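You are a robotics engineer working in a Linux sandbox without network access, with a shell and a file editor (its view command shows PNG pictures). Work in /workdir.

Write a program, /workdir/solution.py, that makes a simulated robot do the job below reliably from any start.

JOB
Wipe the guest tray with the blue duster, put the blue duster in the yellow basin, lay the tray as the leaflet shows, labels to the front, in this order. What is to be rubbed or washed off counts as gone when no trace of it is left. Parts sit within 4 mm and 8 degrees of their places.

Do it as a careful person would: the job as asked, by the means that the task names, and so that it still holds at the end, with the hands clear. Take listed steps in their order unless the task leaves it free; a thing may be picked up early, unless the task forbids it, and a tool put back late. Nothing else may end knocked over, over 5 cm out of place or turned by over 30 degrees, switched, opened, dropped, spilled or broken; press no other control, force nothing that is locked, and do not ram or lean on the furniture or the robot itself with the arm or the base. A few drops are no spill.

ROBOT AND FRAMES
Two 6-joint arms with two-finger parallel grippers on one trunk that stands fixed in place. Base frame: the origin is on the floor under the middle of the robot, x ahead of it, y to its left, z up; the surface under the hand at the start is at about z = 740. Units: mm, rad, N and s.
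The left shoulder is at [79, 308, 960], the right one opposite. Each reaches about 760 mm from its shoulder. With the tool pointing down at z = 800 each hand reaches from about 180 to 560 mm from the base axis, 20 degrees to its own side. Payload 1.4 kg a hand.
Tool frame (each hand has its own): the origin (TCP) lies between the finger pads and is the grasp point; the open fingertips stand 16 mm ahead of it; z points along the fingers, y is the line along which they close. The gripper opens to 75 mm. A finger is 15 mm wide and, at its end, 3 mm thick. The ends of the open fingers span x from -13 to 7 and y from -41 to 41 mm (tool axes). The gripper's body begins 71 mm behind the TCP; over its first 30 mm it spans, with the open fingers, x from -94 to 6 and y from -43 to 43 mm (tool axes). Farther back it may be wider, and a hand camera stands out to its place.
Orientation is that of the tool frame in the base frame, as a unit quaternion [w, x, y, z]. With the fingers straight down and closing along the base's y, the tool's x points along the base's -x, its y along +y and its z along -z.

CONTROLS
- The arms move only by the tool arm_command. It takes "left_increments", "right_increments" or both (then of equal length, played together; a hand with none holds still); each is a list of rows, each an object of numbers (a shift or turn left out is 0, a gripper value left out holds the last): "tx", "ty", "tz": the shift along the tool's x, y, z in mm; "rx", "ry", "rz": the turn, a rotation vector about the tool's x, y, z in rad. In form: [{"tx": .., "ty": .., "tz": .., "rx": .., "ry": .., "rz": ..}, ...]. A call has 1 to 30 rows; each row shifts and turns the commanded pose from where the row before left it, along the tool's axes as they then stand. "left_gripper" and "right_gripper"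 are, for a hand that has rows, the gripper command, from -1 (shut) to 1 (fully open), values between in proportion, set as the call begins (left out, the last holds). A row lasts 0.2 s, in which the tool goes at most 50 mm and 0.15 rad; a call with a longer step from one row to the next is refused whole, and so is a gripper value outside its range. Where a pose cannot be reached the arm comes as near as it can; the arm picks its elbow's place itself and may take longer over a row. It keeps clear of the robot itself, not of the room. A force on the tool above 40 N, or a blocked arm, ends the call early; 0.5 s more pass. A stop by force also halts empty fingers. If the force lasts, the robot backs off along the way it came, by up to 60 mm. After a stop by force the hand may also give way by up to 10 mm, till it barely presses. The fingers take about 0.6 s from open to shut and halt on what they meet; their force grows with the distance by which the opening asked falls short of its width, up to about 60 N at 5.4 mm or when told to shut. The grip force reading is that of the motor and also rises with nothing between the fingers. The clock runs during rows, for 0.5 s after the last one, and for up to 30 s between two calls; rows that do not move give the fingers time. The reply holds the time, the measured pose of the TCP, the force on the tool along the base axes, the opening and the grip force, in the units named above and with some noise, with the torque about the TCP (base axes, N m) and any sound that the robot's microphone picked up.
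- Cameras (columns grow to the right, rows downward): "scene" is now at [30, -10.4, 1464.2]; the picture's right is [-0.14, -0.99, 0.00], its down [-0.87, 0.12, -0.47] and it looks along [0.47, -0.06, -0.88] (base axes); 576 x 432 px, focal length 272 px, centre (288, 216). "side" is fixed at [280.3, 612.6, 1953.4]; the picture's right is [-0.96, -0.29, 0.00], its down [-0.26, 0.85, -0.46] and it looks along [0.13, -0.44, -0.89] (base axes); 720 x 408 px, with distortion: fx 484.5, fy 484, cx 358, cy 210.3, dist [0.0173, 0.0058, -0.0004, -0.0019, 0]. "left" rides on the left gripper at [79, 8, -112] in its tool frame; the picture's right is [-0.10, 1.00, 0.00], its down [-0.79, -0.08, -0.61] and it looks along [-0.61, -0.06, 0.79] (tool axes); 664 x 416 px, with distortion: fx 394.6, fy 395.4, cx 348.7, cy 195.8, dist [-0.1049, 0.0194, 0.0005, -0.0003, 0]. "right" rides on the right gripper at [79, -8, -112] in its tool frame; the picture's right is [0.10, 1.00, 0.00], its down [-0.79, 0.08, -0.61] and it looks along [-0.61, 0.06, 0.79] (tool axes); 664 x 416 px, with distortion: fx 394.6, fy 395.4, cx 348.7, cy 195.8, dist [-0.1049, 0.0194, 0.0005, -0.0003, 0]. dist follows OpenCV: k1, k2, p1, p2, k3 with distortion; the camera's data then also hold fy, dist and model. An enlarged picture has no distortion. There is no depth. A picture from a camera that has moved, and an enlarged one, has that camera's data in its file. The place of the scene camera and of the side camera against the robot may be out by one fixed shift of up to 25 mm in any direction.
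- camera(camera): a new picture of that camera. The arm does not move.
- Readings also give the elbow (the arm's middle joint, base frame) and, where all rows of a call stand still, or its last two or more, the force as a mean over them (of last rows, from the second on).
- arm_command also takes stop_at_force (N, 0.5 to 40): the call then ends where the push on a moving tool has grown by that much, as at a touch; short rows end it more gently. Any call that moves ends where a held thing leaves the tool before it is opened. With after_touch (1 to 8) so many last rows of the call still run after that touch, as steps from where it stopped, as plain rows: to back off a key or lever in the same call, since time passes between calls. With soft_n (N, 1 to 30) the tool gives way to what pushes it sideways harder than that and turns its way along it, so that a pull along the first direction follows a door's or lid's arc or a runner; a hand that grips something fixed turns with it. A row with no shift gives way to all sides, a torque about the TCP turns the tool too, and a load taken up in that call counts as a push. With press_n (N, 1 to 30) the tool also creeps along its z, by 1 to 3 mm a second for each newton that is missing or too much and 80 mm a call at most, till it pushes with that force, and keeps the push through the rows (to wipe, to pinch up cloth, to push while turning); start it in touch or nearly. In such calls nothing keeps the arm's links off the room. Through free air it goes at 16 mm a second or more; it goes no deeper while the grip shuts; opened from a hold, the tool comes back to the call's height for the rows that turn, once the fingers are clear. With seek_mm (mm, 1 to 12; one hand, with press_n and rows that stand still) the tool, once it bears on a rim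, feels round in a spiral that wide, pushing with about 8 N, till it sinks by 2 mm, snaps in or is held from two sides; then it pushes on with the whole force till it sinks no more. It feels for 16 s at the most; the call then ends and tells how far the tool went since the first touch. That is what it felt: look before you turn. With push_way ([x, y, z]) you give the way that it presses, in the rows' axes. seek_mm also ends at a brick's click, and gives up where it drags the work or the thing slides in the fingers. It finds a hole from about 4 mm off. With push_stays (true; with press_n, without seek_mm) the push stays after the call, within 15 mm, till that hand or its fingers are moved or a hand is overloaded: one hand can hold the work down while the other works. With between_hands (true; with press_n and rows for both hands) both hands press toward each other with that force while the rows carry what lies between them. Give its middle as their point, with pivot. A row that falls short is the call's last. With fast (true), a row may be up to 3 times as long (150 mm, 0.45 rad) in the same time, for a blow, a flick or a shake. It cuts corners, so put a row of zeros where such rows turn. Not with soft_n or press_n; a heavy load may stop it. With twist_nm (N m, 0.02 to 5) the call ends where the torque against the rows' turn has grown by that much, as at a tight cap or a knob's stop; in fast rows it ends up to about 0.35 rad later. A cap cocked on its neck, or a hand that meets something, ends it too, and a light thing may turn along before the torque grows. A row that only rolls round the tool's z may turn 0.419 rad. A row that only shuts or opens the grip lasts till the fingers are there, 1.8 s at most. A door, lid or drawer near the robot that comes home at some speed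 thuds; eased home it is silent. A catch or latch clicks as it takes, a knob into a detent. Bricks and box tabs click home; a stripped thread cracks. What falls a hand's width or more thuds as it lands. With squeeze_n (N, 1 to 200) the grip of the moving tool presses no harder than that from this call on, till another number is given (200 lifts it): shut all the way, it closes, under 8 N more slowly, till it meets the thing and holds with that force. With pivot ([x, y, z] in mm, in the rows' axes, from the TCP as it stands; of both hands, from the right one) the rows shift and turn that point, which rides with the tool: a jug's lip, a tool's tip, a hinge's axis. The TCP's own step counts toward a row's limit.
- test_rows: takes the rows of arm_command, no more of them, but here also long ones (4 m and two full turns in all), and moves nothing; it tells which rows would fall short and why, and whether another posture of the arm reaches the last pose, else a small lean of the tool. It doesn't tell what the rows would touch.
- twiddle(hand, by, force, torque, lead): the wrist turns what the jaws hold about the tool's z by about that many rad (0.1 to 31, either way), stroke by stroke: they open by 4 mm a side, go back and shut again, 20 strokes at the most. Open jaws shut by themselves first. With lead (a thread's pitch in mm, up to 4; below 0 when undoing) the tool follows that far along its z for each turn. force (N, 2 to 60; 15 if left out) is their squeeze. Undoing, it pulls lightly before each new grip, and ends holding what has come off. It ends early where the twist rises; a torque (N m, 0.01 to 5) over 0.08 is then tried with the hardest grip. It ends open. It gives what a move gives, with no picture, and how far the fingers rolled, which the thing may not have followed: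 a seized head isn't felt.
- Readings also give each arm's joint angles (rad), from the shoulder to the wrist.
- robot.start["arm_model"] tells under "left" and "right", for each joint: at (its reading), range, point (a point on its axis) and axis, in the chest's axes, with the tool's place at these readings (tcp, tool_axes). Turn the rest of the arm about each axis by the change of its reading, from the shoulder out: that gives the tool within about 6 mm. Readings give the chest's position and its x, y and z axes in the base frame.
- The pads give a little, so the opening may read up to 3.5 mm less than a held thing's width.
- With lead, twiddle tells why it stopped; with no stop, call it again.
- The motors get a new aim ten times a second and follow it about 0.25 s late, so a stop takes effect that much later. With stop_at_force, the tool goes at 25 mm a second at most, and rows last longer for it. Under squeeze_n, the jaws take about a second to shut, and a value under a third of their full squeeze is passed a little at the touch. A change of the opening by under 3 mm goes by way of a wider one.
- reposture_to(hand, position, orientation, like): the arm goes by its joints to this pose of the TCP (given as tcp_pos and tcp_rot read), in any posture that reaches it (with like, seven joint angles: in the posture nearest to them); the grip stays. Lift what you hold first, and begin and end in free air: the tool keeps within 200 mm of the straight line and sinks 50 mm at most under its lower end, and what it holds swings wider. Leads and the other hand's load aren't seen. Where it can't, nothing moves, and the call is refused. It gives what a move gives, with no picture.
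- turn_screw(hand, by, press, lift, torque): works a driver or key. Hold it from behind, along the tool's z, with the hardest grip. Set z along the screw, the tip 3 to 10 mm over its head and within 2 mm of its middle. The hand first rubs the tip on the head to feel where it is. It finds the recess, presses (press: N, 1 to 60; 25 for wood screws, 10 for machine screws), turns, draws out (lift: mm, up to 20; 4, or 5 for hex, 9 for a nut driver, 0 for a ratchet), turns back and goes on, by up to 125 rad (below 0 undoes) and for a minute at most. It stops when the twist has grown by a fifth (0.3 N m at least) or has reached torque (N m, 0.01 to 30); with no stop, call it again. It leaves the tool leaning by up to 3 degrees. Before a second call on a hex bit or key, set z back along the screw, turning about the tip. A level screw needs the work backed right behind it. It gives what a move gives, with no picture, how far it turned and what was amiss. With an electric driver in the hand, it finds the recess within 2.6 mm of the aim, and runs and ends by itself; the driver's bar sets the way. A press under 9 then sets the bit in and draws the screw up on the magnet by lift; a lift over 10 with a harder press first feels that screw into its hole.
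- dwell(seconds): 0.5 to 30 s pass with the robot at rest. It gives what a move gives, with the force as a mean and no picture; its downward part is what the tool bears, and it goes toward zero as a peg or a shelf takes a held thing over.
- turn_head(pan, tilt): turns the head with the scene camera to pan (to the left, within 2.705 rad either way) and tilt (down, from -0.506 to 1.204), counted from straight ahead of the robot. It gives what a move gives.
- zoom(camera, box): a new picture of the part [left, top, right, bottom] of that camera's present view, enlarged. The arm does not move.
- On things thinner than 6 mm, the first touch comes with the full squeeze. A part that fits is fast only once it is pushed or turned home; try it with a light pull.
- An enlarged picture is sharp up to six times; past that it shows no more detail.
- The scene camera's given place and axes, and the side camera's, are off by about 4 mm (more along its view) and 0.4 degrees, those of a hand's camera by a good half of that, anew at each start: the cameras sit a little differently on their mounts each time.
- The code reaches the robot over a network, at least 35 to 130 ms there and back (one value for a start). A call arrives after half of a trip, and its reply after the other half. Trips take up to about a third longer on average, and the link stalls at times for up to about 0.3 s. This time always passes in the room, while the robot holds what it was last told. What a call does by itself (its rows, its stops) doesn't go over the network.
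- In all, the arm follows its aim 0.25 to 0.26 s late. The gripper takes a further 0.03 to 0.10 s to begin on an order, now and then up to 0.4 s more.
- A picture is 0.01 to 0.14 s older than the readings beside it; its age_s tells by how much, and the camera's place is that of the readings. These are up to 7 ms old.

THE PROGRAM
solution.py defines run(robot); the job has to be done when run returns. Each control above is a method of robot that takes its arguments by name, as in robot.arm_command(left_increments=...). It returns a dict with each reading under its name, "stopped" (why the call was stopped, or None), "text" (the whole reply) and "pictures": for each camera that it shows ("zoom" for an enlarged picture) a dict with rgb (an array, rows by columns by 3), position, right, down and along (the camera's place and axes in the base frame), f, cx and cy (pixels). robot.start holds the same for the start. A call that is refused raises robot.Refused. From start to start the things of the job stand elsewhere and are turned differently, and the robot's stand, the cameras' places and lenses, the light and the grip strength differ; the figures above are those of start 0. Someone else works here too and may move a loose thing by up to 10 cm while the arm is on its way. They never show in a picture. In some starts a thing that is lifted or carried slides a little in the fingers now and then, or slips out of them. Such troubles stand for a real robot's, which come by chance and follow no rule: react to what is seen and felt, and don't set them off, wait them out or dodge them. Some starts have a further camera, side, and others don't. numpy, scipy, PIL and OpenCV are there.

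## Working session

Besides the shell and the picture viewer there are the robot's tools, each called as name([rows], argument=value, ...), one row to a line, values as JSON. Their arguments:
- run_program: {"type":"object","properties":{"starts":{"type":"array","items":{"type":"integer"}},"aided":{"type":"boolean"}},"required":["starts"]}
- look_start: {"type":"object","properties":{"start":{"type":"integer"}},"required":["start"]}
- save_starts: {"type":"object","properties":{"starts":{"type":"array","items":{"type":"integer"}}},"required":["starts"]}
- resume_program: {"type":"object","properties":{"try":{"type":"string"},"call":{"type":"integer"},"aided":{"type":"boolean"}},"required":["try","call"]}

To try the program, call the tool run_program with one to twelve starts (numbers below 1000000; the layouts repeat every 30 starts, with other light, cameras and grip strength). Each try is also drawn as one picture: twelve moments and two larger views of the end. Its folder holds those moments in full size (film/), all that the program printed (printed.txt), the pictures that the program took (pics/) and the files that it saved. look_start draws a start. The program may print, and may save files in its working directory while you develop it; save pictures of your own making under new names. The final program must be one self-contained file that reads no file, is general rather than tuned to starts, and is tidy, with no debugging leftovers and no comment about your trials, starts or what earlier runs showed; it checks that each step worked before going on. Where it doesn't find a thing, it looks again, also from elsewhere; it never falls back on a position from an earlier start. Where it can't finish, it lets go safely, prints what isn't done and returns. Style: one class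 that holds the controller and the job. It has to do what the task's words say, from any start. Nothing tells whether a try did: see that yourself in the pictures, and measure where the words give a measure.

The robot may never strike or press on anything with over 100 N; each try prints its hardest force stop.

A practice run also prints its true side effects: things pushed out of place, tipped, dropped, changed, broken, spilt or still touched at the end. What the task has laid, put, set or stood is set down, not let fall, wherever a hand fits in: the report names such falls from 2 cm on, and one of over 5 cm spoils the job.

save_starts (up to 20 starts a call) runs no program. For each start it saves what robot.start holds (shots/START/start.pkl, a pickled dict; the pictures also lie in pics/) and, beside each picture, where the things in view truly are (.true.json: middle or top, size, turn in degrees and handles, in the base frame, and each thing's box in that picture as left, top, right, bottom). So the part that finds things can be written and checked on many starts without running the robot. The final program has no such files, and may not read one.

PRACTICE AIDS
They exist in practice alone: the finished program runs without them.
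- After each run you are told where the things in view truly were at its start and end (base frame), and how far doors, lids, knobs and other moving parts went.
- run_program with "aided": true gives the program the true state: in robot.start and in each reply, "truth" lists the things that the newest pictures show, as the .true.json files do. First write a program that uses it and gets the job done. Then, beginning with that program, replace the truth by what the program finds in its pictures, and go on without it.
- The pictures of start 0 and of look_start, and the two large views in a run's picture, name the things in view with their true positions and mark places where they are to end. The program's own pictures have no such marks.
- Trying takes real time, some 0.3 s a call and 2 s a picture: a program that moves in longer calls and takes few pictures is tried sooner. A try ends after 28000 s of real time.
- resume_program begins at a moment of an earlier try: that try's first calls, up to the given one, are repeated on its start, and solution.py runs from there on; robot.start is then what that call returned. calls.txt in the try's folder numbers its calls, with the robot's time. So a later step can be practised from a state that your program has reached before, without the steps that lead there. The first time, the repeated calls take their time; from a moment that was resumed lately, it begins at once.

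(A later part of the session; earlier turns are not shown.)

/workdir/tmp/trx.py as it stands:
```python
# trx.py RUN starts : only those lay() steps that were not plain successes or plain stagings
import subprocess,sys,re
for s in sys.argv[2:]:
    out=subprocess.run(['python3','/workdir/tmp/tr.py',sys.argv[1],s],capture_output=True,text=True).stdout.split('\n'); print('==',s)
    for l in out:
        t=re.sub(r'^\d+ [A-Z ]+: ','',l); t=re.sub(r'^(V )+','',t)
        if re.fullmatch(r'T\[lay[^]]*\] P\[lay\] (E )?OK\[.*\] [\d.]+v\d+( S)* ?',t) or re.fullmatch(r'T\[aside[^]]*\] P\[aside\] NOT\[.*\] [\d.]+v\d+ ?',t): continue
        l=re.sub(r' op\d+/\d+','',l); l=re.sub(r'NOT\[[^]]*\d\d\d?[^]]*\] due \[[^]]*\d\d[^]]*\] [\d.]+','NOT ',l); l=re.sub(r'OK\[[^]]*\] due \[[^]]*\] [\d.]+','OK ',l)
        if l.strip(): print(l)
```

run_program(starts=[60,37,38,39,42,43,46,48,49,50,52,59], aided=true)

```text
start 60: the program ran to its end; ended at 1705 s after 888 calls; force stops 0; side effects: none; picture: runs/025_start60/film.png
truly, at the start (base frame, mm): blue duster middle [355.0, -320.0, 750.0]; guest tray middle [428.0, -56.0, 750.0], turned -180.0 degrees; basin top [355.0, -320.0, 744.0], turned -88.0 degrees; teak bottle stand middle [271.0, 322.0, 752.0], turned -88.0 degrees; shampoo miniature middle [295.0, 184.0, 787.0], turned 125.0 degrees; conditioner miniature middle [465.0, 425.0, 787.0], turned 161.0 degrees; shower gel miniature middle [454.0, 223.0, 787.0], turned 105.0 degrees; body lotion miniature middle [421.0, 143.0, 787.0], turned 15.0 degrees; teak carton rack middle [528.0, 350.0, 755.0], turned -91.0 degrees; dental kit carton middle [351.0, 398.0, 790.0], turned 139.0 degrees; vanity kit carton middle [539.0, 211.0, 777.0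], turned -93.0 degrees; shower cap carton middle [630.0, 130.0, 777.0], turned 21.0 degrees; grey soap dish middle [684.0, 379.0, 749.0], turned -90.0 degrees; wrapped guest soap middle [617.0, 208.0, 751.0], turned 1.0 degrees; teak coaster middle [570.0, -347.0, 748.0], turned 87.0 degrees; tooth glass middle [568.0, -249.0, 783.0], turned 92.0 degrees
truly, at the end (base frame, mm): blue duster middle [355.0, -322.0, 752.0]; guest tray middle [428.0, -56.0, 750.0], turned -180.0 degrees; basin top [355.0, -320.0, 744.0], turned -88.0 degrees; teak bottle stand middle [485.0, -58.0, 756.0], turned 0.0 degrees; shampoo miniature middle [555.0, -57.0, 797.0], turned 178.0 degrees; conditioner miniature middle [509.0, -58.0, 797.0], turned 179.0 degrees; shower gel miniature middle [463.0, -58.0, 797.0], turned -179.0 degrees; body lotion miniature middle [415.0, -59.0, 797.0], turned 179.0 degrees; teak carton rack middle [485.0, -141.0, 759.0], turned -179.0 degrees; dental kit carton middle [546.0, -141.0, 800.0], turned -179.0 degrees; vanity kit carton middle [486.0, -140.0, 787.0], turned -179.0 degrees; shower cap carton middle [425.0, -142.0, 787.0], turned -179.0 degrees; grey soap dish middle [487.0, 19.0, 753.0], turned 180.0 degrees; wrapped guest soap middle [486.0, 19.0, 759.0], turned 180.0 degrees; teak coaster middle [311.0, -11.0, 752.0], turned -82.0 degrees; tooth glass middle [309.0, -107.0, 793.0], turned -84.0 degrees
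marks 72 [ 7. 11. 14. 17. 60.]
marks 0 []
LATE
Not done: laying the back cover, laying the front cover
1705 s; tries 45721242323121200

start 37: the program ran to its end; ended at 1130 s after 653 calls; force stops 0; side effects: none; picture: runs/025_start37/film.png
truly, at the start (base frame, mm): blue duster middle [362.0, -384.0, 750.0]; guest tray middle [396.0, -52.0, 750.0], turned -91.0 degrees; basin top [362.0, -384.0, 744.0], turned -94.0 degrees; teak bottle stand middle [260.0, 249.0, 752.0], turned -96.0 degrees; shampoo miniature middle [438.0, 446.0, 787.0], turned -66.0 degrees; conditioner miniature middle [444.0, 208.0, 787.0], turned 90.0 degrees; shower gel miniature middle [381.0, 208.0, 787.0], turned -159.0 degrees; body lotion miniature middle [282.0, 416.0, 787.0], turned -53.0 degrees; teak carton rack middle [518.0, 290.0, 755.0], turned -99.0 degrees; dental kit carton middle [427.0, 295.0, 790.0], turned 57.0 degrees; vanity kit carton middle [562.0, -76.0, 777.0], turned 67.0 degrees; shower cap carton middle [362.0, 297.0, 777.0], turned 149.0 degrees; grey soap dish middle [632.0, 347.0, 749.0], turned -135.0 degrees; wrapped guest soap middle [610.0, 148.0, 751.0], turned -44.0 degrees; teak coaster middle [507.0, -318.0, 748.0], turned -85.0 degrees; tooth glass middle [600.0, -300.0, 783.0], turned 167.0 degrees
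truly, at the end (base frame, mm): blue duster middle [360.0, -383.0, 752.0]; guest tray middle [396.0, -52.0, 750.0], turned -91.0 degrees; basin top [362.0, -384.0, 744.0], turned -94.0 degrees; teak bottle stand middle [398.0, 7.0, 756.0], turned -90.0 degrees; shampoo miniature middle [399.0, 77.0, 797.0], turned -91.0 degrees; conditioner miniature middle [398.0, 31.0, 797.0], turned -90.0 degrees; shower gel miniature middle [398.0, -15.0, 797.0], turned -90.0 degrees; body lotion miniature middle [399.0, -61.0, 797.0], turned -90.0 degrees; teak carton rack middle [483.0, 7.0, 759.0], turned 89.0 degrees; dental kit carton middle [483.0, 66.0, 800.0], turned -92.0 degrees; vanity kit carton middle [483.0, 7.0, 787.0], turned -92.0 degrees; shower cap carton middle [482.0, -54.0, 787.0], turned -91.0 degrees; grey soap dish middle [320.0, 7.0, 753.0], turned 89.0 degrees; wrapped guest soap middle [321.0, 7.0, 759.0], turned -91.0 degrees; teak coaster middle [445.0, -170.0, 752.0], turned -111.0 degrees; tooth glass middle [444.0, -170.0, 793.0], turned 73.0 degrees
marks 72 [ 8. 10. 13. 15. 58.]
marks 0 []
Done: tray wiped, duster in the basin, tray laid.
1129 s; tries 21513321222141121

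start 38: the program ran to its end; ended at 1187 s after 673 calls; force stops 0; side effects: none; picture: runs/025_start38/film.png
truly, at the start (base frame, mm): blue duster middle [338.0, -271.0, 750.0]; guest tray middle [371.0, 76.0, 750.0], turned -89.0 degrees; basin top [337.0, -271.0, 744.0], turned -85.0 degrees; teak bottle stand middle [344.0, 394.0, 752.0], turned -88.0 degrees; shampoo miniature middle [435.0, 339.0, 787.0], turned -86.0 degrees; conditioner miniature middle [419.0, 492.0, 787.0], turned -75.0 degrees; shower gel miniature middle [618.0, 387.0, 787.0], turned 109.0 degrees; body lotion miniature middle [581.0, 272.0, 787.0], turned 26.0 degrees; teak carton rack middle [508.0, 377.0, 755.0], turned -87.0 degrees; dental kit carton middle [371.0, 552.0, 790.0], turned 142.0 degrees; vanity kit carton middle [453.0, 557.0, 777.0], turned -102.0 degrees; shower cap carton middle [680.0, 429.0, 777.0], turned -78.0 degrees; grey soap dish middle [601.0, 551.0, 749.0], turned -108.0 degrees; wrapped guest soap middle [637.0, 162.0, 751.0], turned -71.0 degrees; teak coaster middle [526.0, -189.0, 748.0], turned -13.0 degrees; tooth glass middle [644.0, -183.0, 783.0], turned -118.0 degrees
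truly, at the end (base frame, mm): blue duster middle [335.0, -272.0, 752.0]; guest tray middle [371.0, 76.0, 750.0], turned -89.0 degrees; basin top [337.0, -271.0, 744.0], turned -85.0 degrees; teak bottle stand middle [372.0, 135.0, 756.0], turned 90.0 degrees; shampoo miniature middle [371.0, 203.0, 797.0], turned -91.0 degrees; conditioner miniature middle [372.0, 157.0, 797.0], turned -90.0 degrees; shower gel miniature middle [372.0, 111.0, 797.0], turned -92.0 degrees; body lotion miniature middle [372.0, 66.0, 797.0], turned -91.0 degrees; teak carton rack middle [455.0, 135.0, 759.0], turned 91.0 degrees; dental kit carton middle [454.0, 195.0, 800.0], turned -89.0 degrees; vanity kit carton middle [455.0, 135.0, 787.0], turned -89.0 degrees; shower cap carton middle [456.0, 76.0, 787.0], turned -89.0 degrees; grey soap dish middle [296.0, 134.0, 753.0], turned 91.0 degrees; wrapped guest soap middle [296.0, 134.0, 759.0], turned -88.0 degrees; teak coaster middle [327.0, -42.0, 752.0], turned -100.0 degrees; tooth glass middle [422.0, -43.0, 793.0], turned 48.0 degrees
marks 72 [ 9. 11. 13. 18. 59.]
marks 0 []
Done: tray wiped, duster in the basin, tray laid.
1186 s; tries 11312121121111121

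start 39: the program ran to its end; ended at 1504 s after 874 calls; force stops 0; side effects: none; picture: runs/025_start39/film.png
truly, at the start (base frame, mm): blue duster middle [297.0, -347.0, 750.0]; guest tray middle [327.0, -4.0, 750.0], turned -88.0 degrees; basin top [297.0, -347.0, 744.0], turned -87.0 degrees; teak bottle stand middle [243.0, 292.0, 752.0], turned -86.0 degrees; shampoo miniature middle [289.0, 560.0, 787.0], turned 168.0 degrees; conditioner miniature middle [456.0, 463.0, 787.0], turned 14.0 degrees; shower gel miniature middle [316.0, 369.0, 787.0], turned 179.0 degrees; body lotion miniature middle [384.0, 246.0, 787.0], turned -171.0 degrees; teak carton rack middle [457.0, 297.0, 755.0], turned 90.0 degrees; dental kit carton middle [654.0, 407.0, 790.0], turned 52.0 degrees; vanity kit carton middle [538.0, 386.0, 777.0], turned 74.0 degrees; shower cap carton middle [371.0, 427.0, 777.0], turned -174.0 degrees; grey soap dish middle [655.0, 307.0, 749.0], turned -138.0 degrees; wrapped guest soap middle [540.0, 222.0, 751.0], turned 129.0 degrees; teak coaster middle [558.0, 23.0, 748.0], turned 104.0 degrees; tooth glass middle [555.0, -125.0, 783.0], turned 73.0 degrees
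truly, at the end (base frame, mm): blue duster middle [276.0, -357.0, 752.0]; guest tray middle [327.0, -4.0, 750.0], turned -88.0 degrees; basin top [279.0, -354.0, 744.0], turned -84.0 degrees; teak bottle stand middle [328.0, 54.0, 756.0], turned -88.0 degrees; shampoo miniature middle [327.0, 123.0, 797.0], turned -89.0 degrees; conditioner miniature middle [328.0, 77.0, 797.0], turned -89.0 degrees; shower gel miniature middle [330.0, 32.0, 797.0], turned -88.0 degrees; body lotion miniature middle [331.0, -15.0, 797.0], turned -84.0 degrees; teak carton rack middle [410.0, 56.0, 759.0], turned -89.0 degrees; dental kit carton middle [408.0, 117.0, 800.0], turned -89.0 degrees; vanity kit carton middle [410.0, 56.0, 787.0], turned -89.0 degrees; shower cap carton middle [412.0, -3.0, 787.0], turned -89.0 degrees; grey soap dish middle [251.0, 54.0, 753.0], turned 92.0 degrees; wrapped guest soap middle [252.0, 52.0, 759.0], turned -89.0 degrees; teak coaster middle [284.0, -125.0, 752.0], turned -58.0 degrees; tooth glass middle [285.0, -124.0, 793.0], turned -14.0 degrees
marks 72 [ 8. 11. 14. 17. 58.]
marks 0 []
Not done: laying the back glass, laying the back cover
1503 s; tries 123111121111218102

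start 42: the program ran to its end; ended at 1145 s after 664 calls; force stops 0; side effects: none; picture: runs/025_start42/film.png
truly, at the start (base frame, mm): blue duster middle [266.0, -275.0, 750.0]; guest tray middle [296.0, 43.0, 750.0], turned -87.0 degrees; basin top [266.0, -275.0, 744.0], turned -87.0 degrees; teak bottle stand middle [246.0, 564.0, 752.0], turned -15.0 degrees; shampoo miniature middle [179.0, 473.0, 787.0], turned -87.0 degrees; conditioner miniature middle [250.0, 326.0, 787.0], turned -98.0 degrees; shower gel miniature middle [508.0, 198.0, 787.0], turned -153.0 degrees; body lotion miniature middle [416.0, 589.0, 787.0], turned -60.0 degrees; teak carton rack middle [432.0, 358.0, 755.0], turned -95.0 degrees; dental kit carton middle [278.0, 457.0, 790.0], turned -18.0 degrees; vanity kit carton middle [323.0, 283.0, 777.0], turned 20.0 degrees; shower cap carton middle [514.0, 542.0, 777.0], turned -80.0 degrees; grey soap dish middle [581.0, 417.0, 749.0], turned -23.0 degrees; wrapped guest soap middle [510.0, 45.0, 751.0], turned 176.0 degrees; teak coaster middle [411.0, -208.0, 748.0], turned 6.0 degrees; tooth glass middle [508.0, -129.0, 783.0], turned 157.0 degrees
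truly, at the end (base frame, mm): blue duster middle [263.0, -271.0, 753.0]; guest tray middle [296.0, 43.0, 750.0], turned -87.0 degrees; basin top [266.0, -275.0, 744.0], turned -87.0 degrees; teak bottle stand middle [295.0, 101.0, 756.0], turned -87.0 degrees; shampoo miniature middle [291.0, 171.0, 797.0], turned -84.0 degrees; conditioner miniature middle [294.0, 124.0, 797.0], turned -89.0 degrees; shower gel miniature middle [297.0, 79.0, 797.0], turned -82.0 degrees; body lotion miniature middle [299.0, 33.0, 797.0], turned -87.0 degrees; teak carton rack middle [378.0, 108.0, 759.0], turned -86.0 degrees; dental kit carton middle [375.0, 167.0, 800.0], turned -86.0 degrees; vanity kit carton middle [379.0, 107.0, 787.0], turned -86.0 degrees; shower cap carton middle [381.0, 49.0, 787.0], turned -87.0 degrees; grey soap dish middle [220.0, 99.0, 753.0], turned -87.0 degrees; wrapped guest soap middle [219.0, 98.0, 759.0], turned -88.0 degrees; teak coaster middle [353.0, -71.0, 752.0], turned -20.0 degrees; tooth glass middle [259.0, -78.0, 793.0], turned -104.0 degrees
marks 69 [ 8. 11. 14. 17. 60.]
marks 0 []
Done: tray wiped, duster in the basin, tray laid.
1144 s; tries 11811121232121111

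start 43: the program ran to its end; ended at 1095 s after 624 calls; force stops 0; side effects: none; picture: runs/025_start43/film.png
truly, at the start (base frame, mm): blue duster middle [354.0, -287.0, 750.0]; guest tray middle [424.0, 60.0, 750.0], turned -93.0 degrees; basin top [354.0, -287.0, 744.0], turned -99.0 degrees; teak bottle stand middle [274.0, 407.0, 752.0], turned -88.0 degrees; shampoo miniature middle [368.0, 364.0, 787.0], turned -52.0 degrees; conditioner miniature middle [430.0, 440.0, 787.0], turned 114.0 degrees; shower gel miniature middle [243.0, 173.0, 787.0], turned 163.0 degrees; body lotion miniature middle [612.0, 357.0, 787.0], turned -178.0 degrees; teak carton rack middle [525.0, 375.0, 755.0], turned -92.0 degrees; dental kit carton middle [632.0, 231.0, 790.0], turned -18.0 degrees; vanity kit carton middle [444.0, 326.0, 777.0], turned 11.0 degrees; shower cap carton middle [363.0, 296.0, 777.0], turned 149.0 degrees; grey soap dish middle [728.0, 326.0, 749.0], turned 113.0 degrees; wrapped guest soap middle [657.0, 510.0, 751.0], turned -144.0 degrees; teak coaster middle [633.0, -293.0, 748.0], turned -139.0 degrees; tooth glass middle [604.0, -386.0, 783.0], turned 167.0 degrees
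truly, at the end (base frame, mm): blue duster middle [353.0, -289.0, 753.0]; guest tray middle [424.0, 60.0, 750.0], turned -93.0 degrees; basin top [354.0, -287.0, 744.0], turned -99.0 degrees; teak bottle stand middle [429.0, 119.0, 756.0], turned 87.0 degrees; shampoo miniature middle [433.0, 187.0, 797.0], turned -92.0 degrees; conditioner miniature middle [430.0, 141.0, 797.0], turned -97.0 degrees; shower gel miniature middle [426.0, 96.0, 797.0], turned -93.0 degrees; body lotion miniature middle [424.0, 50.0, 797.0], turned -92.0 degrees; teak carton rack middle [513.0, 112.0, 759.0], turned 86.0 degrees; dental kit carton middle [516.0, 172.0, 800.0], turned -94.0 degrees; vanity kit carton middle [513.0, 113.0, 787.0], turned -95.0 degrees; shower cap carton middle [508.0, 52.0, 787.0], turned -95.0 degrees; grey soap dish middle [353.0, 123.0, 753.0], turned -93.0 degrees; wrapped guest soap middle [352.0, 122.0, 759.0], turned -94.0 degrees; teak coaster middle [466.0, -62.0, 752.0], turned -140.0 degrees; tooth glass middle [372.0, -55.0, 793.0], turned 178.0 degrees
marks 72 [ 8. 10. 13. 16. 57.]
marks 0 []
Done: tray wiped, duster in the basin, tray laid.
1094 s; tries 21211112111122111

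start 46: the program ran to its end; ended at 1146 s after 691 calls; force stops 0; side effects: none; picture: runs/025_start46/film.png
truly, at the start (base frame, mm): blue duster middle [307.0, -230.0, 750.0]; guest tray middle [370.0, 76.0, 750.0], turned -90.0 degrees; basin top [306.0, -230.0, 744.0], turned -80.0 degrees; teak bottle stand middle [230.0, 469.0, 752.0], turned -95.0 degrees; shampoo miniature middle [303.0, 297.0, 787.0], turned -42.0 degrees; conditioner miniature middle [386.0, 638.0, 787.0], turned 96.0 degrees; shower gel miniature middle [381.0, 413.0, 787.0], turned 84.0 degrees; body lotion miniature middle [496.0, 365.0, 787.0], turned 14.0 degrees; teak carton rack middle [684.0, 381.0, 755.0], turned -162.0 degrees; dental kit carton middle [555.0, 243.0, 790.0], turned -7.0 degrees; vanity kit carton middle [304.0, 390.0, 777.0], turned 68.0 degrees; shower cap carton middle [238.0, 630.0, 777.0], turned 138.0 degrees; grey soap dish middle [501.0, 466.0, 749.0], turned -115.0 degrees; wrapped guest soap middle [501.0, 606.0, 751.0], turned 177.0 degrees; teak coaster middle [721.0, -202.0, 748.0], turned 129.0 degrees; tooth glass middle [513.0, -307.0, 783.0], turned -56.0 degrees
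truly, at the end (base frame, mm): blue duster middle [311.0, -232.0, 755.0]; guest tray middle [370.0, 76.0, 750.0], turned -90.0 degrees; basin top [306.0, -230.0, 744.0], turned -80.0 degrees; teak bottle stand middle [372.0, 134.0, 756.0], turned 91.0 degrees; shampoo miniature middle [371.0, 202.0, 797.0], turned -88.0 degrees; conditioner miniature middle [372.0, 157.0, 797.0], turned -88.0 degrees; shower gel miniature middle [373.0, 112.0, 797.0], turned -89.0 degrees; body lotion miniature middle [373.0, 66.0, 797.0], turned -91.0 degrees; teak carton rack middle [454.0, 135.0, 759.0], turned 90.0 degrees; dental kit carton middle [454.0, 196.0, 800.0], turned -91.0 degrees; vanity kit carton middle [454.0, 135.0, 787.0], turned -91.0 degrees; shower cap carton middle [454.0, 75.0, 787.0], turned -91.0 degrees; grey soap dish middle [295.0, 135.0, 753.0], turned 91.0 degrees; wrapped guest soap middle [295.0, 134.0, 759.0], turned -89.0 degrees; teak coaster middle [325.0, -43.0, 752.0], turned 88.0 degrees; tooth glass middle [421.0, -42.0, 793.0], turned -101.0 degrees
marks 72 [ 8. 10. 13. 17. 56.]
marks 0 []
Done: tray wiped, duster in the basin, tray laid.
1146 s; tries 21311111122121211

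start 48: the program ran to its end; ended at 1005 s after 559 calls; force stops 0; side effects: none; picture: runs/025_start48/film.png
truly, at the start (base frame, mm): blue duster middle [315.0, -312.0, 750.0]; guest tray middle [325.0, 1.0, 750.0], turned -92.0 degrees; basin top [314.0, -313.0, 744.0], turned -88.0 degrees; teak bottle stand middle [229.0, 339.0, 752.0], turned -92.0 degrees; shampoo miniature middle [257.0, 493.0, 787.0], turned 38.0 degrees; conditioner miniature middle [532.0, 517.0, 787.0], turned 89.0 degrees; shower gel miniature middle [312.0, 253.0, 787.0], turned 75.0 degrees; body lotion miniature middle [344.0, 405.0, 787.0], turned -102.0 degrees; teak carton rack middle [479.0, 344.0, 755.0], turned -102.0 degrees; dental kit carton middle [309.0, 347.0, 790.0], turned 153.0 degrees; vanity kit carton middle [468.0, 533.0, 777.0], turned 112.0 degrees; shower cap carton middle [367.0, 326.0, 777.0], turned -85.0 degrees; grey soap dish middle [586.0, 417.0, 749.0], turned -99.0 degrees; wrapped guest soap middle [570.0, 315.0, 751.0], turned -62.0 degrees; teak coaster middle [647.0, -321.0, 748.0], turned 4.0 degrees; tooth glass middle [521.0, -290.0, 783.0], turned 34.0 degrees
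truly, at the end (base frame, mm): blue duster middle [310.0, -312.0, 752.0]; guest tray middle [326.0, 1.0, 750.0], turned -92.0 degrees; basin top [315.0, -313.0, 744.0], turned -88.0 degrees; teak bottle stand middle [229.0, 339.0, 752.0], turned -92.0 degrees; shampoo miniature middle [257.0, 493.0, 787.0], turned 38.0 degrees; conditioner miniature middle [532.0, 517.0, 787.0], turned 89.0 degrees; shower gel miniature middle [312.0, 253.0, 787.0], turned 75.0 degrees; body lotion miniature middle [344.0, 405.0, 787.0], turned -102.0 degrees; teak carton rack middle [414.0, 58.0, 759.0], turned -92.0 degrees; dental kit carton middle [416.0, 119.0, 800.0], turned -93.0 degrees; vanity kit carton middle [415.0, 57.0, 787.0], turned -92.0 degrees; shower cap carton middle [411.0, -2.0, 787.0], turned -93.0 degrees; grey soap dish middle [253.0, 62.0, 753.0], turned -91.0 degrees; wrapped guest soap middle [252.0, 61.0, 759.0], turned -91.0 degrees; teak coaster middle [371.0, -120.0, 752.0], turned -12.0 degrees; tooth glass middle [373.0, -120.0, 793.0], turned -54.0 degrees
marks 72 [ 7. 10. 12. 16. 54.]
marks 0 []
Not done: laying the bottle stand, laying the conditioner, laying the shower gel, laying the shampoo, laying the body lotion
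1003 s; tries 116211223000011211

start 49: the program ran to its end; ended at 1456 s after 837 calls; force stops 0; side effects: none; picture: runs/025_start49/film.png
truly, at the start (base frame, mm): blue duster middle [387.0, -350.0, 750.0]; guest tray middle [460.0, 0.0, 750.0], turned -90.0 degrees; basin top [387.0, -351.0, 744.0], turned -89.0 degrees; teak bottle stand middle [333.0, 296.0, 752.0], turned -83.0 degrees; shampoo miniature middle [284.0, 154.0, 787.0], turned -98.0 degrees; conditioner miniature middle [455.0, 457.0, 787.0], turned -158.0 degrees; shower gel miniature middle [445.0, 239.0, 787.0], turned -51.0 degrees; body lotion miniature middle [393.0, 508.0, 787.0], turned 64.0 degrees; teak carton rack middle [516.0, 299.0, 755.0], turned -90.0 degrees; dental kit carton middle [653.0, -69.0, 790.0], turned 84.0 degrees; vanity kit carton middle [415.0, 376.0, 777.0], turned 128.0 degrees; shower cap carton middle [591.0, 485.0, 777.0], turned 146.0 degrees; grey soap dish middle [733.0, 355.0, 749.0], turned 73.0 degrees; wrapped guest soap middle [424.0, 304.0, 751.0], turned 171.0 degrees; teak coaster middle [647.0, -245.0, 748.0], turned 1.0 degrees; tooth glass middle [745.0, -254.0, 783.0], turned -160.0 degrees
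truly, at the end (base frame, mm): blue duster middle [393.0, -353.0, 752.0]; guest tray middle [460.0, 0.0, 750.0], turned -90.0 degrees; basin top [387.0, -351.0, 744.0], turned -89.0 degrees; teak bottle stand middle [461.0, 59.0, 756.0], turned -91.0 degrees; shampoo miniature middle [462.0, 127.0, 797.0], turned -91.0 degrees; conditioner miniature middle [462.0, 81.0, 797.0], turned -90.0 degrees; shower gel miniature middle [462.0, 36.0, 797.0], turned -90.0 degrees; body lotion miniature middle [461.0, -10.0, 797.0], turned -92.0 degrees; teak carton rack middle [545.0, 58.0, 759.0], turned -92.0 degrees; dental kit carton middle [546.0, 119.0, 800.0], turned -92.0 degrees; vanity kit carton middle [544.0, 57.0, 787.0], turned -92.0 degrees; shower cap carton middle [542.0, -2.0, 787.0], turned -92.0 degrees; grey soap dish middle [385.0, 59.0, 753.0], turned 89.0 degrees; wrapped guest soap middle [384.0, 59.0, 759.0], turned -91.0 degrees; teak coaster middle [416.0, -120.0, 752.0], turned -16.0 degrees; tooth glass middle [511.0, -120.0, 793.0], turned 98.0 degrees
marks 72 [ 9. 11. 15. 18. 63.]
marks 0 []
Not done: laying the back glass
1455 s; tries 61521342111112112

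start 50: the program ran to its end; ended at 1067 s after 623 calls; force stops 0; side effects: none; picture: runs/025_start50/film.png
truly, at the start (base frame, mm): blue duster middle [332.0, -365.0, 750.0]; guest tray middle [357.0, -49.0, 750.0], turned -101.0 degrees; basin top [332.0, -365.0, 744.0], turned -91.0 degrees; teak bottle stand middle [232.0, 286.0, 752.0], turned -93.0 degrees; shampoo miniature middle [307.0, 211.0, 787.0], turned -96.0 degrees; conditioner miniature middle [259.0, 481.0, 787.0], turned 167.0 degrees; shower gel miniature middle [396.0, 247.0, 787.0], turned -165.0 degrees; body lotion miniature middle [315.0, 318.0, 787.0], turned -103.0 degrees; teak carton rack middle [461.0, 278.0, 755.0], turned -91.0 degrees; dental kit carton middle [696.0, 238.0, 790.0], turned -118.0 degrees; vanity kit carton middle [390.0, 445.0, 777.0], turned 108.0 degrees; shower cap carton middle [334.0, 472.0, 777.0], turned -178.0 degrees; grey soap dish middle [593.0, 360.0, 749.0], turned -178.0 degrees; wrapped guest soap middle [552.0, 258.0, 751.0], turned 5.0 degrees; teak coaster middle [467.0, -312.0, 748.0], turned -85.0 degrees; tooth glass middle [539.0, -575.0, 783.0], turned -44.0 degrees
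truly, at the end (base frame, mm): blue duster middle [334.0, -369.0, 752.0]; guest tray middle [358.0, -49.0, 750.0], turned -101.0 degrees; basin top [332.0, -365.0, 744.0], turned -91.0 degrees; teak bottle stand middle [369.0, 7.0, 756.0], turned 79.0 degrees; shampoo miniature middle [383.0, 75.0, 797.0], turned -101.0 degrees; conditioner miniature middle [375.0, 31.0, 797.0], turned -103.0 degrees; shower gel miniature middle [366.0, -14.0, 797.0], turned -102.0 degrees; body lotion miniature middle [357.0, -60.0, 797.0], turned -102.0 degrees; teak carton rack middle [452.0, -8.0, 759.0], turned -100.0 degrees; dental kit carton middle [463.0, 50.0, 800.0], turned -101.0 degrees; vanity kit carton middle [452.0, -8.0, 787.0], turned -100.0 degrees; shower cap carton middle [441.0, -67.0, 787.0], turned -100.0 degrees; grey soap dish middle [294.0, 22.0, 753.0], turned 79.0 degrees; wrapped guest soap middle [294.0, 21.0, 759.0], turned -102.0 degrees; teak coaster middle [384.0, -174.0, 752.0], turned -67.0 degrees; tooth glass middle [291.0, -157.0, 793.0], turned -147.0 degrees
marks 72 [ 8. 10. 13. 16. 58.]
marks 0 []
Done: tray wiped, duster in the basin, tray laid.
1066 s; tries 11311122111112211

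start 52: the program ran to its end; ended at 1149 s after 657 calls; force stops 0; side effects: none; picture: runs/025_start52/film.png
truly, at the start (base frame, mm): blue duster middle [289.0, -123.0, 750.0]; guest tray middle [337.0, 184.0, 750.0], turned -96.0 degrees; basin top [289.0, -124.0, 744.0], turned -87.0 degrees; teak bottle stand middle [280.0, 506.0, 752.0], turned -91.0 degrees; shampoo miniature middle [272.0, 742.0, 787.0], turned 62.0 degrees; conditioner miniature middle [642.0, 580.0, 787.0], turned 155.0 degrees; shower gel miniature middle [549.0, 286.0, 787.0], turned 148.0 degrees; body lotion miniature middle [221.0, 658.0, 787.0], turned 97.0 degrees; teak carton rack middle [525.0, 680.0, 755.0], turned 1.0 degrees; dental kit carton middle [509.0, 422.0, 790.0], turned 80.0 degrees; vanity kit carton middle [349.0, 431.0, 777.0], turned 71.0 degrees; shower cap carton middle [618.0, 517.0, 777.0], turned -89.0 degrees; grey soap dish middle [456.0, 585.0, 749.0], turned 130.0 degrees; wrapped guest soap middle [438.0, 482.0, 751.0], turned -51.0 degrees; teak coaster middle [659.0, -117.0, 748.0], turned 101.0 degrees; tooth glass middle [540.0, -1.0, 783.0], turned -124.0 degrees
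truly, at the end (base frame, mm): blue duster middle [290.0, -125.0, 752.0]; guest tray middle [337.0, 184.0, 750.0], turned -96.0 degrees; basin top [289.0, -124.0, 744.0], turned -87.0 degrees; teak bottle stand middle [346.0, 243.0, 756.0], turned -96.0 degrees; shampoo miniature middle [353.0, 310.0, 797.0], turned -95.0 degrees; conditioner miniature middle [347.0, 266.0, 797.0], turned -94.0 degrees; shower gel miniature middle [343.0, 219.0, 797.0], turned -95.0 degrees; body lotion miniature middle [339.0, 173.0, 797.0], turned -97.0 degrees; teak carton rack middle [427.0, 234.0, 759.0], turned -96.0 degrees; dental kit carton middle [434.0, 294.0, 800.0], turned -96.0 degrees; vanity kit carton middle [428.0, 233.0, 787.0], turned -97.0 degrees; shower cap carton middle [421.0, 173.0, 787.0], turned -98.0 degrees; grey soap dish middle [268.0, 252.0, 753.0], turned -97.0 degrees; wrapped guest soap middle [267.0, 251.0, 759.0], turned -97.0 degrees; teak coaster middle [373.0, 61.0, 752.0], turned 67.0 degrees; tooth glass middle [373.0, 61.0, 793.0], turned 20.0 degrees
marks 72 [ 7.  9. 12. 14. 56.]
marks 0 []
Done: tray wiped, duster in the basin, tray laid.
1148 s; tries 31421121211111211

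start 59: the program ran to its end; ended at 1339 s after 757 calls; force stops 0; side effects: none; picture: runs/025_start59/film.png
truly, at the start (base frame, mm): blue duster middle [237.0, -231.0, 750.0]; guest tray middle [310.0, 100.0, 750.0], turned -90.0 degrees; basin top [236.0, -231.0, 744.0], turned -90.0 degrees; teak bottle stand middle [201.0, 470.0, 752.0], turned -74.0 degrees; shampoo miniature middle [497.0, 147.0, 787.0], turned -94.0 degrees; conditioner miniature middle [185.0, 322.0, 787.0], turned 44.0 degrees; shower gel miniature middle [313.0, 317.0, 787.0], turned -53.0 degrees; body lotion miniature middle [510.0, 337.0, 787.0], turned 38.0 degrees; teak carton rack middle [394.0, 394.0, 755.0], turned -82.0 degrees; dental kit carton middle [204.0, 647.0, 790.0], turned -58.0 degrees; vanity kit carton middle [621.0, 368.0, 777.0], turned -14.0 degrees; shower cap carton middle [484.0, 204.0, 777.0], turned -29.0 degrees; grey soap dish middle [512.0, 442.0, 749.0], turned 79.0 degrees; wrapped guest soap middle [470.0, 621.0, 751.0], turned 48.0 degrees; teak coaster middle [631.0, -292.0, 748.0], turned 10.0 degrees; tooth glass middle [506.0, -20.0, 783.0], turned -162.0 degrees
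truly, at the end (base frame, mm): blue duster middle [232.0, -228.0, 753.0]; guest tray middle [310.0, 100.0, 750.0], turned -90.0 degrees; basin top [236.0, -231.0, 744.0], turned -90.0 degrees; teak bottle stand middle [312.0, 159.0, 756.0], turned 90.0 degrees; shampoo miniature middle [312.0, 228.0, 797.0], turned -90.0 degrees; conditioner miniature middle [185.0, 322.0, 787.0], turned 44.0 degrees; shower gel miniature middle [312.0, 136.0, 797.0], turned -88.0 degrees; body lotion miniature middle [312.0, 91.0, 797.0], turned -90.0 degrees; teak carton rack middle [395.0, 157.0, 759.0], turned 90.0 degrees; dental kit carton middle [396.0, 217.0, 800.0], turned -90.0 degrees; vanity kit carton middle [396.0, 158.0, 787.0], turned -90.0 degrees; shower cap carton middle [396.0, 97.0, 787.0], turned -90.0 degrees; grey soap dish middle [233.0, 159.0, 753.0], turned -90.0 degrees; wrapped guest soap middle [234.0, 158.0, 759.0], turned -91.0 degrees; teak coaster middle [264.0, -17.0, 752.0], turned 129.0 degrees; tooth glass middle [266.0, -17.0, 793.0], turned 47.0 degrees
marks 72 [ 8. 10. 12. 15. 60.]
marks 0 []
Not done: laying the conditioner
1338 s; tries 114113211622111111
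```

```bash
cd /workdir; python3 tmp/trx.py 025 48 59 49 | cut -c1-330
```

```text
== 48
S T[> )] P[aside] S 
137 BOTTLE STAND: T[lay L c2.8 w52 tilt5] Txv027 NOT v027 
144 BOTTLE STAND: T[lay L c2.8 w52 tilt5] Txv028 NOT v028 
153 BOTTLE STAND: T[lay L c2.8 w52 tilt5] Txv029 NOT v029 
164 BOTTLE STAND: T[lay L c2.8 w52 tilt5] Txv030 NOT v030 
267 BOTTLE STAND: T[lay L c2.9 w52 tilt5] Txv049 NOT v049 
276 BOTTLE STAND: T[lay L c2.9 w52 tilt5] Txv050 NOT v050 
287 BOTTLE STAND: T[lay L c2.9 w52 tilt5] Txv051 NOT v051 
296 BOTTLE STAND: T[lay L c2.9 w52 tilt5] Txv052 NOT v052 
305 BOTTLE STAND: T[lay L c2.9 w52 tilt5] Txv053 NOT v053 
316 BOTTLE STAND: T[lay L c2.9 w52 tilt5] Txv054 NOT v054 S 
332 VANITY KIT: T[lay L c0.0 w22 tilt0] P[lay] E E OK v065 
436 SOAP DISH: OK v072 
485 BOTTLE STAND: T[lay L c3.2 w52 tilt10] Txv081 NOT v081 
492 BOTTLE STAND: T[lay L c2.6 w52 tilt10] Txv082 NOT v082 S 
511 BOTTLE STAND: T[lay L c2.6 w52 tilt10] Txv084 NOT v084 
519 BOTTLE STAND: T[lay L c2.6 w52 tilt10] Txv085 NOT v085 S 
571 DENTAL KIT: OK v092 
675 DENTAL KIT: T[lay L c0.0 w22 tilt0] Txv110 OK v110 
687 BOTTLE STAND: T[lay L c2.7 w52 tilt10] Txv111 NOT v111 S 
779 VANITY KIT: T[lay L c0.5 w22 tilt0] Txv126 OK v126 
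822 BOTTLE STAND: T[lay L c2.7 w52 tilt10] Txv133 NOT v133 S
== 59
S T[> )] P[aside] S T[> )] P[aside] S T[> )] P[aside] S 
334 SOAP DISH: T[nudge L c3.0 w4 tilt15] Txv065 OK v065 S 
370 VANITY KIT: T[lay L c0.0 w22 tilt0] P[lay] E E OK v081 
479 SOAP DISH: T[nudge L c3.0 w4 tilt15] Txv089 OK v089 
526 VANITY KIT: OK v096 S 
533 CONDITIONER: V V T[lay L c1.5 w35 tilt15] Txv100 NOT v100 
551 SOAP DISH: OK v100 
553 CONDITIONER: V V T[lay L c1.3 w35 tilt15] Txv101 NOT v101 
571 CONDITIONER: V V T[lay L c1.3 w35 tilt15] Txv102 NOT v102 
591 CONDITIONER: V V T[lay L c1.3 w35 tilt15] Txv103 NOT v103 
735 CONDITIONER: V V T[lay L c1.6 w24 tilt10] Txv125 NOT v125 
751 CONDITIONER: V V T[lay L c1.6 w24 tilt10] Txv128 NOT v128 
771 CONDITIONER: V V T[lay L c1.6 w24 tilt10] Txv130 NOT v130 
789 CONDITIONER: V V T[lay L c1.6 w24 tilt10] Txv133 NOT v133 
807 CONDITIONER: V V T[lay L c1.6 w24 tilt10] Txv136 NOT v136 
827 SHOWER CAP: T[lay L c0.0 w22 tilt0] Txv137 OK v137 
836 SHAMPOO: T[lay L c0.0 w35 tilt0] Txv138 OK v138 
844 CONDITIONER: V V T[lay L c1.5 w24 tilt10] Txv140 NOT v140 
861 CONDITIONER: V V T[lay L c1.6 w24 tilt10] Txv141 NOT v141 
879 CONDITIONER: V V T[lay L c1.6 w24 tilt10] Txv142 NOT v142 
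899 CONDITIONER: V V T[lay L c1.6 w24 tilt10] Txv143 NOT v143 
917 CONDITIONER: V V T[lay L c1.6 w24 tilt10] Txv145 NOT v145 S 
1026 SHOWER GEL: OK v159 
1066 CONDITIONER: V V T[lay L c1.5 w24 tilt10] Txv167 NOT v167 S 
1128 FRONT COVER: T[lay R c0.6 w59 tilt0] P[lay] E ixv179 ex P[lay] E OK v183 
1180 CONDITIONER: V V T[lay L c1.5 w24 tilt10] Txv184 NOT v184 S
== 49
S T[> )] P[aside] S 
208 BACK COASTER: NOT v040 
221 BACK COASTER: S F(back coasterv041) T[lay R c5.8 w60 tilt45] P[lay] OK v047 
345 SOAP DISH: T[nudge L c2.7 w4 tilt0] Txv062 OK v062 
376 SHOWER CAP: T[lay L c2.1 w22 tilt30] P[lay] E E E E P[lay] E E ixv077 ex P[aside] 
504 CARTON RACK: V NOT v084 
516 SOAP DISH: OK v084 
518 CARTON RACK: T[nudge L c8.1 w40 tilt10] OK v087 
540 SOAP DISH: T[nudge L c2.7 w4 tilt0] Txv088 OK v088 
590 SHOWER CAP: T[lay L c1.7 w22 tilt30] P[lay] E E E E P[lay] E ixv108 P[lay] NOT[-0.2 -0.5 0 ] due [0.8 4 ] 0.4v111 
832 SOAP DISH: T[nudge L c2.7 w4 tilt0] Txv130 OK v130 S 
1179 SHOWER CAP: T[lay L c14.6 w45 tilt30] Txv185 OK v185 
```

```bash
cd /workdir && python3 tmp/trx.py 025 39 60 | cut -c1-330; cat tmp/tr.py
```

```text
== 39
S T[> )] P[aside] S 
150 BOTTLE STAND: T[lay L c0.7 w52 tilt0] Txv029 NOT v029 
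185 SOAP DISH: T[lay L c3.9 w58 tilt30] P[lay] NOT[-2.3 0.4 0 ] due [0.3 2.3] 0.5v040 
215 SOAP DISH: T[nudge L c2.7 w58 tilt0] Txv041 OK v041 
443 SOAP DISH: T[nudge L c2.9 w4 tilt10] Txv079 OK v079 S 
702 BACK GLASS: T[lay R c0.0 w53 tilt0] P[lay] <<ng left the tool; the commanded pose is now the measured one>> F(back glassv122) 
719 BACK GLASS: S 
802 BACK GLASS: S 
881 BACK GLASS: S 
1019 BACK GLASS: S 
1030 BACK GLASS: S 
1040 BACK GLASS: S 
1050 BACK GLASS: S 
1060 BACK GLASS: S 
1070 BACK GLASS: S 
1080 BACK GLASS: S 
1090 BACK GLASS: S 
1100 BACK GLASS: S 
1110 BACK GLASS: S 
1120 BACK GLASS: S S 
1139 FRONT COVER: T[aside R c5.6 w59 tilt30] P[aside] P[aside] ixv186 P[aside] NOT v188 
1202 BACK GLASS: S LYINGv195 V NOT v196 S
== 60
S T[> )] P[aside] S 
175 BOTTLE STAND: T[lay L c2.3 w52 tilt25] P[lay] NOT[ 2.3 -1 0 ] due [-2.3 1 ] 0.0v037 
213 BOTTLE STAND: T[nudge R c2.4 w52 tilt5] OK v040 
237 CARTON RACK: T[nudge R c4.3 w40 tilt0] Txv041 OK v041 
246 BOTTLE STAND: T[nudge R c2.4 w52 tilt5] OK v044 
269 CARTON RACK: T[nudge R c4.3 w40 tilt0] Txv045 OK v045 
276 SOAP DISH: T[lay L c6.9 w4 tilt45] P[lay] P[lay] P[lay] NOT[-2 2.6 0 ] due [ 2 -2.6] 0.2v055 
345 SOAP DISH: T[nudge L c2.9 w4 tilt5] OK v058 
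366 BACK COASTER: T[lay R c1.2 w60 tilt0] F(back coasterv060) sxv060 Txv060 
379 BACK COASTER: S T[lay R c1.2 w60 tilt0] P[lay] OK v067 
523 BOTTLE STAND: T[nudge R c3.0 w52 tilt5] Txv086 OK v086 
530 SOAP DISH: T[nudge L c2.9 w4 tilt5] Txv088 OK v088 
652 SHOWER CAP: OK v105 
735 CONDITIONER: T[lay R c0.0 w35 tilt5] P[lay] E NOT[-0.5 1 -0 ] due [-1 -0.1] 1.1v126 
792 CONDITIONER: V OK v127 
933 SHOWER CAP: T[lay R c0.0 w22 tilt0] Txv148 OK v148 
942 SHAMPOO: V T[lay R c8.5 w35 tilt25] P[lay] E ixv155 P[aside] 
1003 BOTTLE STAND: T[nudge L c8.9 w52 tilt30] Txv158 OK v158 
1014 SHAMPOO: T[lay R c8.1 w35 tilt25] P[lay] E E OK v167 
1086 BODY LOTION: T[lay L c1.0 w35 tilt10] P[lay] E OK v174 S V V V 
1288 FRONT GLASS: T[lay R c0.0 w53 tilt0] P[lay] E OK v206 S V V V 
1418 SOAP DISH: T[aside R c4.1 w59 tilt0]
import re,sys
run,s=sys.argv[1:3]
a=int(sys.argv[3]) if len(sys.argv)>3 else 0
b=int(sys.argv[4]) if len(sys.argv)>4 else 10**9
L=open(f'/workdir/runs/{run}_start{s}/trace.txt').read().split('\n')
out=[];last=''
for i,l in enumerate(L,1):
    if not a<=i<=b: continue
    m=re.match(r'  look (v\d+)|  overview (v\d+)',l)
    if m: last=m.group(1) or m.group(2)
    t=None
    if l.startswith('lay('): t=f'\n{i} {l[5:-2].upper()}:'
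    elif l.startswith('take('): t='T['+re.sub(r'take\( [a-z ]+ <| to \[.*','',l).replace('cost ','c').replace('left','L').replace('right','R').replace('set aside','aside')+']'
    elif l.startswith('put('): t='P['+('lay' if '<lay' in l else 'aside')+']'
    elif 'take -> False' in l: t='Tx'+last
    elif 'enter -> False' in l: t='ex'
    elif 'enter -> True' in l: t='E'
    elif 'inspect -> False' in l: t='ix'+last
    elif 'sight -> False' in l: t='sx'+last
    elif l.startswith('survey'): t='S'
    elif l.startswith('visit'): t='V'
    elif 'FORGET' in l: t='F('+l.split('FORGET ')[1].split(' [')[0]+last+')'
    elif 'LYING' in l: t='LYING'+last
    elif 'LAID' in l: t=('NOT' if 'NOT' in l else 'OK')+re.sub(r'\s+',' ',l[l.index('['):]).replace('. ',' ')+last
    elif l.startswith('give_back'): t='GIVEBACK'
    elif 'left the' in l or 'slip' in l or 'thud' in l.lower(): t='<<'+l[-60:]+'>>'
    if t: out.append(t)
print(' '.join(out))
```

```bash
cd /workdir && sed -n 137,153p runs/025_start48/trace.txt | cut -c1-260; echo; sed -n 533,552p runs/025_start59/trace.txt | cut -c1-260; echo; sed -n 702,740p runs/025_start39/trace.txt | cut -c1-260
```

```text
lay( bottle stand )
take( bottle stand <lay left cost 2.8 w52 op66/72 tilt5 to [328.  57. 744.]> )
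  #128 378.2 arm left_in=30 tcp [227. 329. 889.] lag [  1.  -9.   8.  -6.   5. -14.] F [-0.4, -0.6, 1.0] gap 51.6 
  look v027_left_bottle_stand <sup 0.82 n664 [2.7 1.8 1.1] [ 3. -5. -0.]>  bottle stand:1.25[-0.1  0. ] shampoo:1.03[-0.9  1.2] 
  #130 381.0 arm left_gr=0.76 left_in=11 tcp [220. 376. 822.] lag [   5.  154.   71. -228.    9.    4.] F [0.5, 0.2, -0.9] gap 65.7 stopped in row 10 (left hand): the arm was blocked (arm near the robot's body); the commanded pose is now the measured one stops
 take -> False
 NOT LAID bottle stand [-277.8 -107.9   -4. ] due [-101.7  280.1] 0.0
lay( bottle stand )
take( bottle stand <lay left cost 2.8 w52 op66/72 tilt5 to [328.  57. 744.]> )
  #131 382.9 arm left_in=6 tcp [221. 376. 884.] lag [-7. -2. -6.  5. -4. -4.] F [0.0, 0.3, -0.6] gap 65.7  stops so far: 1
  #132 383.8 rep hand=left like=[-0.6672371970816339, -0.20247514526778962, 0.0, 2.399096931430334, 0.9319576870774684, 1.527174563193175, 0.8399729087809572] tcp [221. 376. 884.] lag [-7. -2. -5.  6. -4. -4.] F [0.0, -0.6, -0.9] gap 65.7  stops so far: 1
  #133 385.4 arm left_in=5 tcp [226. 329. 888.] lag [ -6.  -9. -13.   9.  -2.   7.] F [-0.7, 0.2, -1.5] gap 65.7  stops so far: 1
  look v028_left_bottle_stand <sup 0.83 n676 [-0.7  0.1  0.3] [1. 4. 1.]>  bottle stand:1.27[0.  0.1] 
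  #135 388.1 arm left_gr=0.76 left_in=11 tcp [222. 380. 816.] lag [   2.  124.   67. -187.    2.    3.] F [-0.2, -0.3, 0.2] gap 65.7  stops so far: 1
 take -> False
 NOT LAID bottle stand [-277.9 -107.9   -4. ] due [-101.6  280.3] 0.0
lay( bottle stand )

lay( conditioner )
visit( conditioner )
  #392 791.7 rep hand=left like=[-2.3560976403104354, 0.2918755157454752, 0.0, 1.6183308761107031, 1.2247864160867101, 1.5800529840184812, -0.01001443292423925] tcp [-156.  514.  947.] lag [  5.  24. -25.  -2.  -1.  -2.] F [0.1, 0.7, 0.0] gap 41.4 
  #393 798.3 arm left_in=30 tcp [117. 397. 949.] lag [-28. -41.  51.  10.  28. 149.] F [-0.8, 0.0, -0.2] gap 41.4 
  #394 799.4 arm left_in=2 tcp [122. 390. 942.] lag [-9. -2.  7.  8.  5. -1.] F [-1.0, -0.6, 0.3] gap 41.4 
  look v098_left_conditioner <sup 0.75 n675 [ 0.9 -0.8 -0.9] [-3. -1.  6.]>  carton rack:0.92[ 0.9 -1.3] shower cap:0.96[ 1.7 -1.7] 
 visit -> True
visit( conditioner )
  #396 800.6 arm left_in=2 tcp [121. 388. 939.] lag [-3. 10.  7.  2. -8. -4.] F [-0.2, 0.3, 0.8] gap 41.4 
  look v099_left_conditioner <sup 0.76 n665 [ 0.6 -0.6 -0.5] [-2.  0. -4.]>  
 visit -> True
take( conditioner <lay left cost 1.5 w35 op49/55 tilt15 to [317. 174. 749.]> )
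  #398 805.0 arm left_in=17 tcp [198. 309. 882.] lag [-7. 12.  6. -5. -6. -7.] F [-0.2, 0.1, -0.3] gap 41.4 
  look v100_left_conditioner <sup 0.78 n593 [-1.   0.1 -0.4] [-1.  2. -1.]>  conditioner:1.01[ 0.6 -0.3] 
   label conditioner [139.  34.]
  #400 806.7 arm left_gr=0.31 left_in=5 tcp [184. 323. 875.] lag [  9.  67.  51. -96.  -4.  10.] F [-0.2, -0.3, -0.2] gap 49.3 
 take -> False
 NOT LAID conditioner [-138.6 -128.6   -9. ] due [-126.7  141. ] 129.6
lay( soap dish )
 LAID soap dish [-1.  -2.2  0. ] due [-2.2  1.1] 0.4

lay( back glass )
take( back glass <lay right cost 0.0 w53 op75/73 tilt0 to [ 380. -121.  748.]> )
  #446 856.9 arm left_in=30 tcp [  29.  500. 1015.] lag [ 645.  430. -196. -209.    5.   -2.] F [0.4, 1.0, 0.0] gap 57.5 
  #447 858.7 arm left_in=6 tcp [-156.  512.  947.] lag [ -3.  16. -18.  -8.  -2.  -5.] F [0.9, 0.0, -0.1] gap 57.5 
  #448 859.5 rep hand=right like=[-2.35468023320419, 0.3166713384852065, 0.0, 1.5771740236643423, 1.2458086825769559, 1.5623652492534819, -0.009096945513328885] tcp [-157. -520.  949.] lag [ -3.  -0.   9. -12.   0.   2.] F [1.0, 1.3, -0.5] gap 74.7 
  #449 865.3 arm right_i=26 tcp [ 490. -240.  882.] lag [  4.   4.  10. -19.  11.  11.] F [-0.1, 0.7, -0.8] gap 74.7 
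  look v121_right_back_glass <sup 0.70 n335 [0.9 0.9 0.8] [-2. -3. -2.]>  back glass:1.10[-0.6  0.5] 
  #451 867.0 arm right_g=1.0 right_i=4 tcp [ 485. -252.  847.] lag [-3. 17.  3. -2.  3. -3.] F [-0.6, 0.1, 0.3] gap 74.7 
  look v122_right_back_glass <sup 0.68 n291 [-0.1  0.  -0.5] [-1.  1. -2.]>  back glass:1.07[ 0.1 -0. ] 
  #453 868.4 arm right_i=3 tcp [ 483. -247.  818.] lag [ 3. 19.  0. -2. -6.  2.] F [0.4, -0.2, 1.9] gap 74.7 
 settle -> 0
  #454 871.0 arm squeeze=20.0 right_g=-1.0 right_i=2 tcp [ 483. -247.  816.] lag [ 3. 13.  0. -2. -6.  3.] F [-0.3, -1.0, 1.0] gap 52.7 
 take -> True
put( <lay right cost 0.0 w53 op53/73 tilt0 to [ 380. -121.  748.]> )
  #455 873.5 arm right_i=15 tcp [ 446. -180.  948.] lag [ 209.  -70.  519. -428.  -11.  199.] F [0.8, -0.8, 0.8] gap 34.7 stopped in row 10 (right hand): the held thing left the tool; the commanded pose is now the measured one stopped in row 10 (right hand): t
   FORGET back glass [ 482. -251.  740.]
 put -> False
lay( back glass )
survey( )
  #457 876.4 rep hand=right like=[0.19012977533913458, 0.5351866713086039, 0.0, 1.264744175467857, 1.3510243405504063, 1.5740037643493152, 1.531995686763774] tcp [ 446. -181.  949.] lag [ 3. -2. -0. -1.  1.  0.] F [-1.7, -0.1, 0.3] gap 0.4 
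  #458 881.6 arm right_i=23 tcp [-154. -516.  947.] lag [ -4.  17. -20.  -3.  -2.   4.] F [0.5, 1.7, -0.9] gap 0.4 
  overview v123_scene
   fit basin <sup 0.50 n295 [-11.1  -5.5   0. ] [-0. -0. 40.]>
   label conditioner [13.  1.]
   label shower gel [179.   1.]
   label shampoo [168.   1.]
   label body lotion [-168.    1.]
   find back glass:-
   find back glass:-
  #471 887.3 rep hand=right like=[-2.3525188067476037, 0.29700955595960465, 0.0, 1.608652644551995, 1.2339777634171611, 1.5637376361224342, -0.011930685228249529] tcp [-153. -516.  948.] lag [ -6.  17. -19.  -5.  -2.   4.] F [0.2, 0.1, 0.4] gap 0.4 
  #472 893.9 arm right_i=30 tcp [ 328. -501. 1017.] lag [ 395.  159. -159.  -18.  102. -542.] F [-2.4, 1.8, -0.3] gap 0.4 
  #473 896.3 arm right_i=9 tcp [ 446. -401. 1015.] lag [  1.  17. -19.   3.  10. -11.] F [-1.3, 0.7, -0.4] gap 0.4 
  look v124_right_ <sup 0.68 n498 [-1.7 -0.4  1.6] [ 2. -3. -1.]>  
   find back glass:-
   find back glass:-
  #475 903.4 arm right_i=30 tcp [ -22. -498. 1005.] lag [-392.  360. -183. -187.   -5.    9.] F [-0.3, 1.2, -0.5] gap 0.4 
  #476 905.0 arm right_i=4 tcp [-155. -516.  948.] lag [ -2.  13. -14.  -3.  -4.   9.] F [1.6, 1.6, -1.5] gap 0.4 
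  #477 905.8 rep hand=left like=[-2.360957531099715, 0.2972259970861454, 0.0, 1.6083547421345166, 1.235512191570243, 1.5809751286041673, 0.0020067729016850157] tcp [-157.  513.  947.] lag [ -4.  15. -16.  -9.  -1.  -4.] F [1.0, -0.2, 0.0] gap 57.5 
  #478 912.5 arm left_in=30 tcp [398. 476. 999.] lag [-594.  329. -331.  -43. -117.  681.] F [-0.5, 0.0, -0.5] gap 57.5 
```

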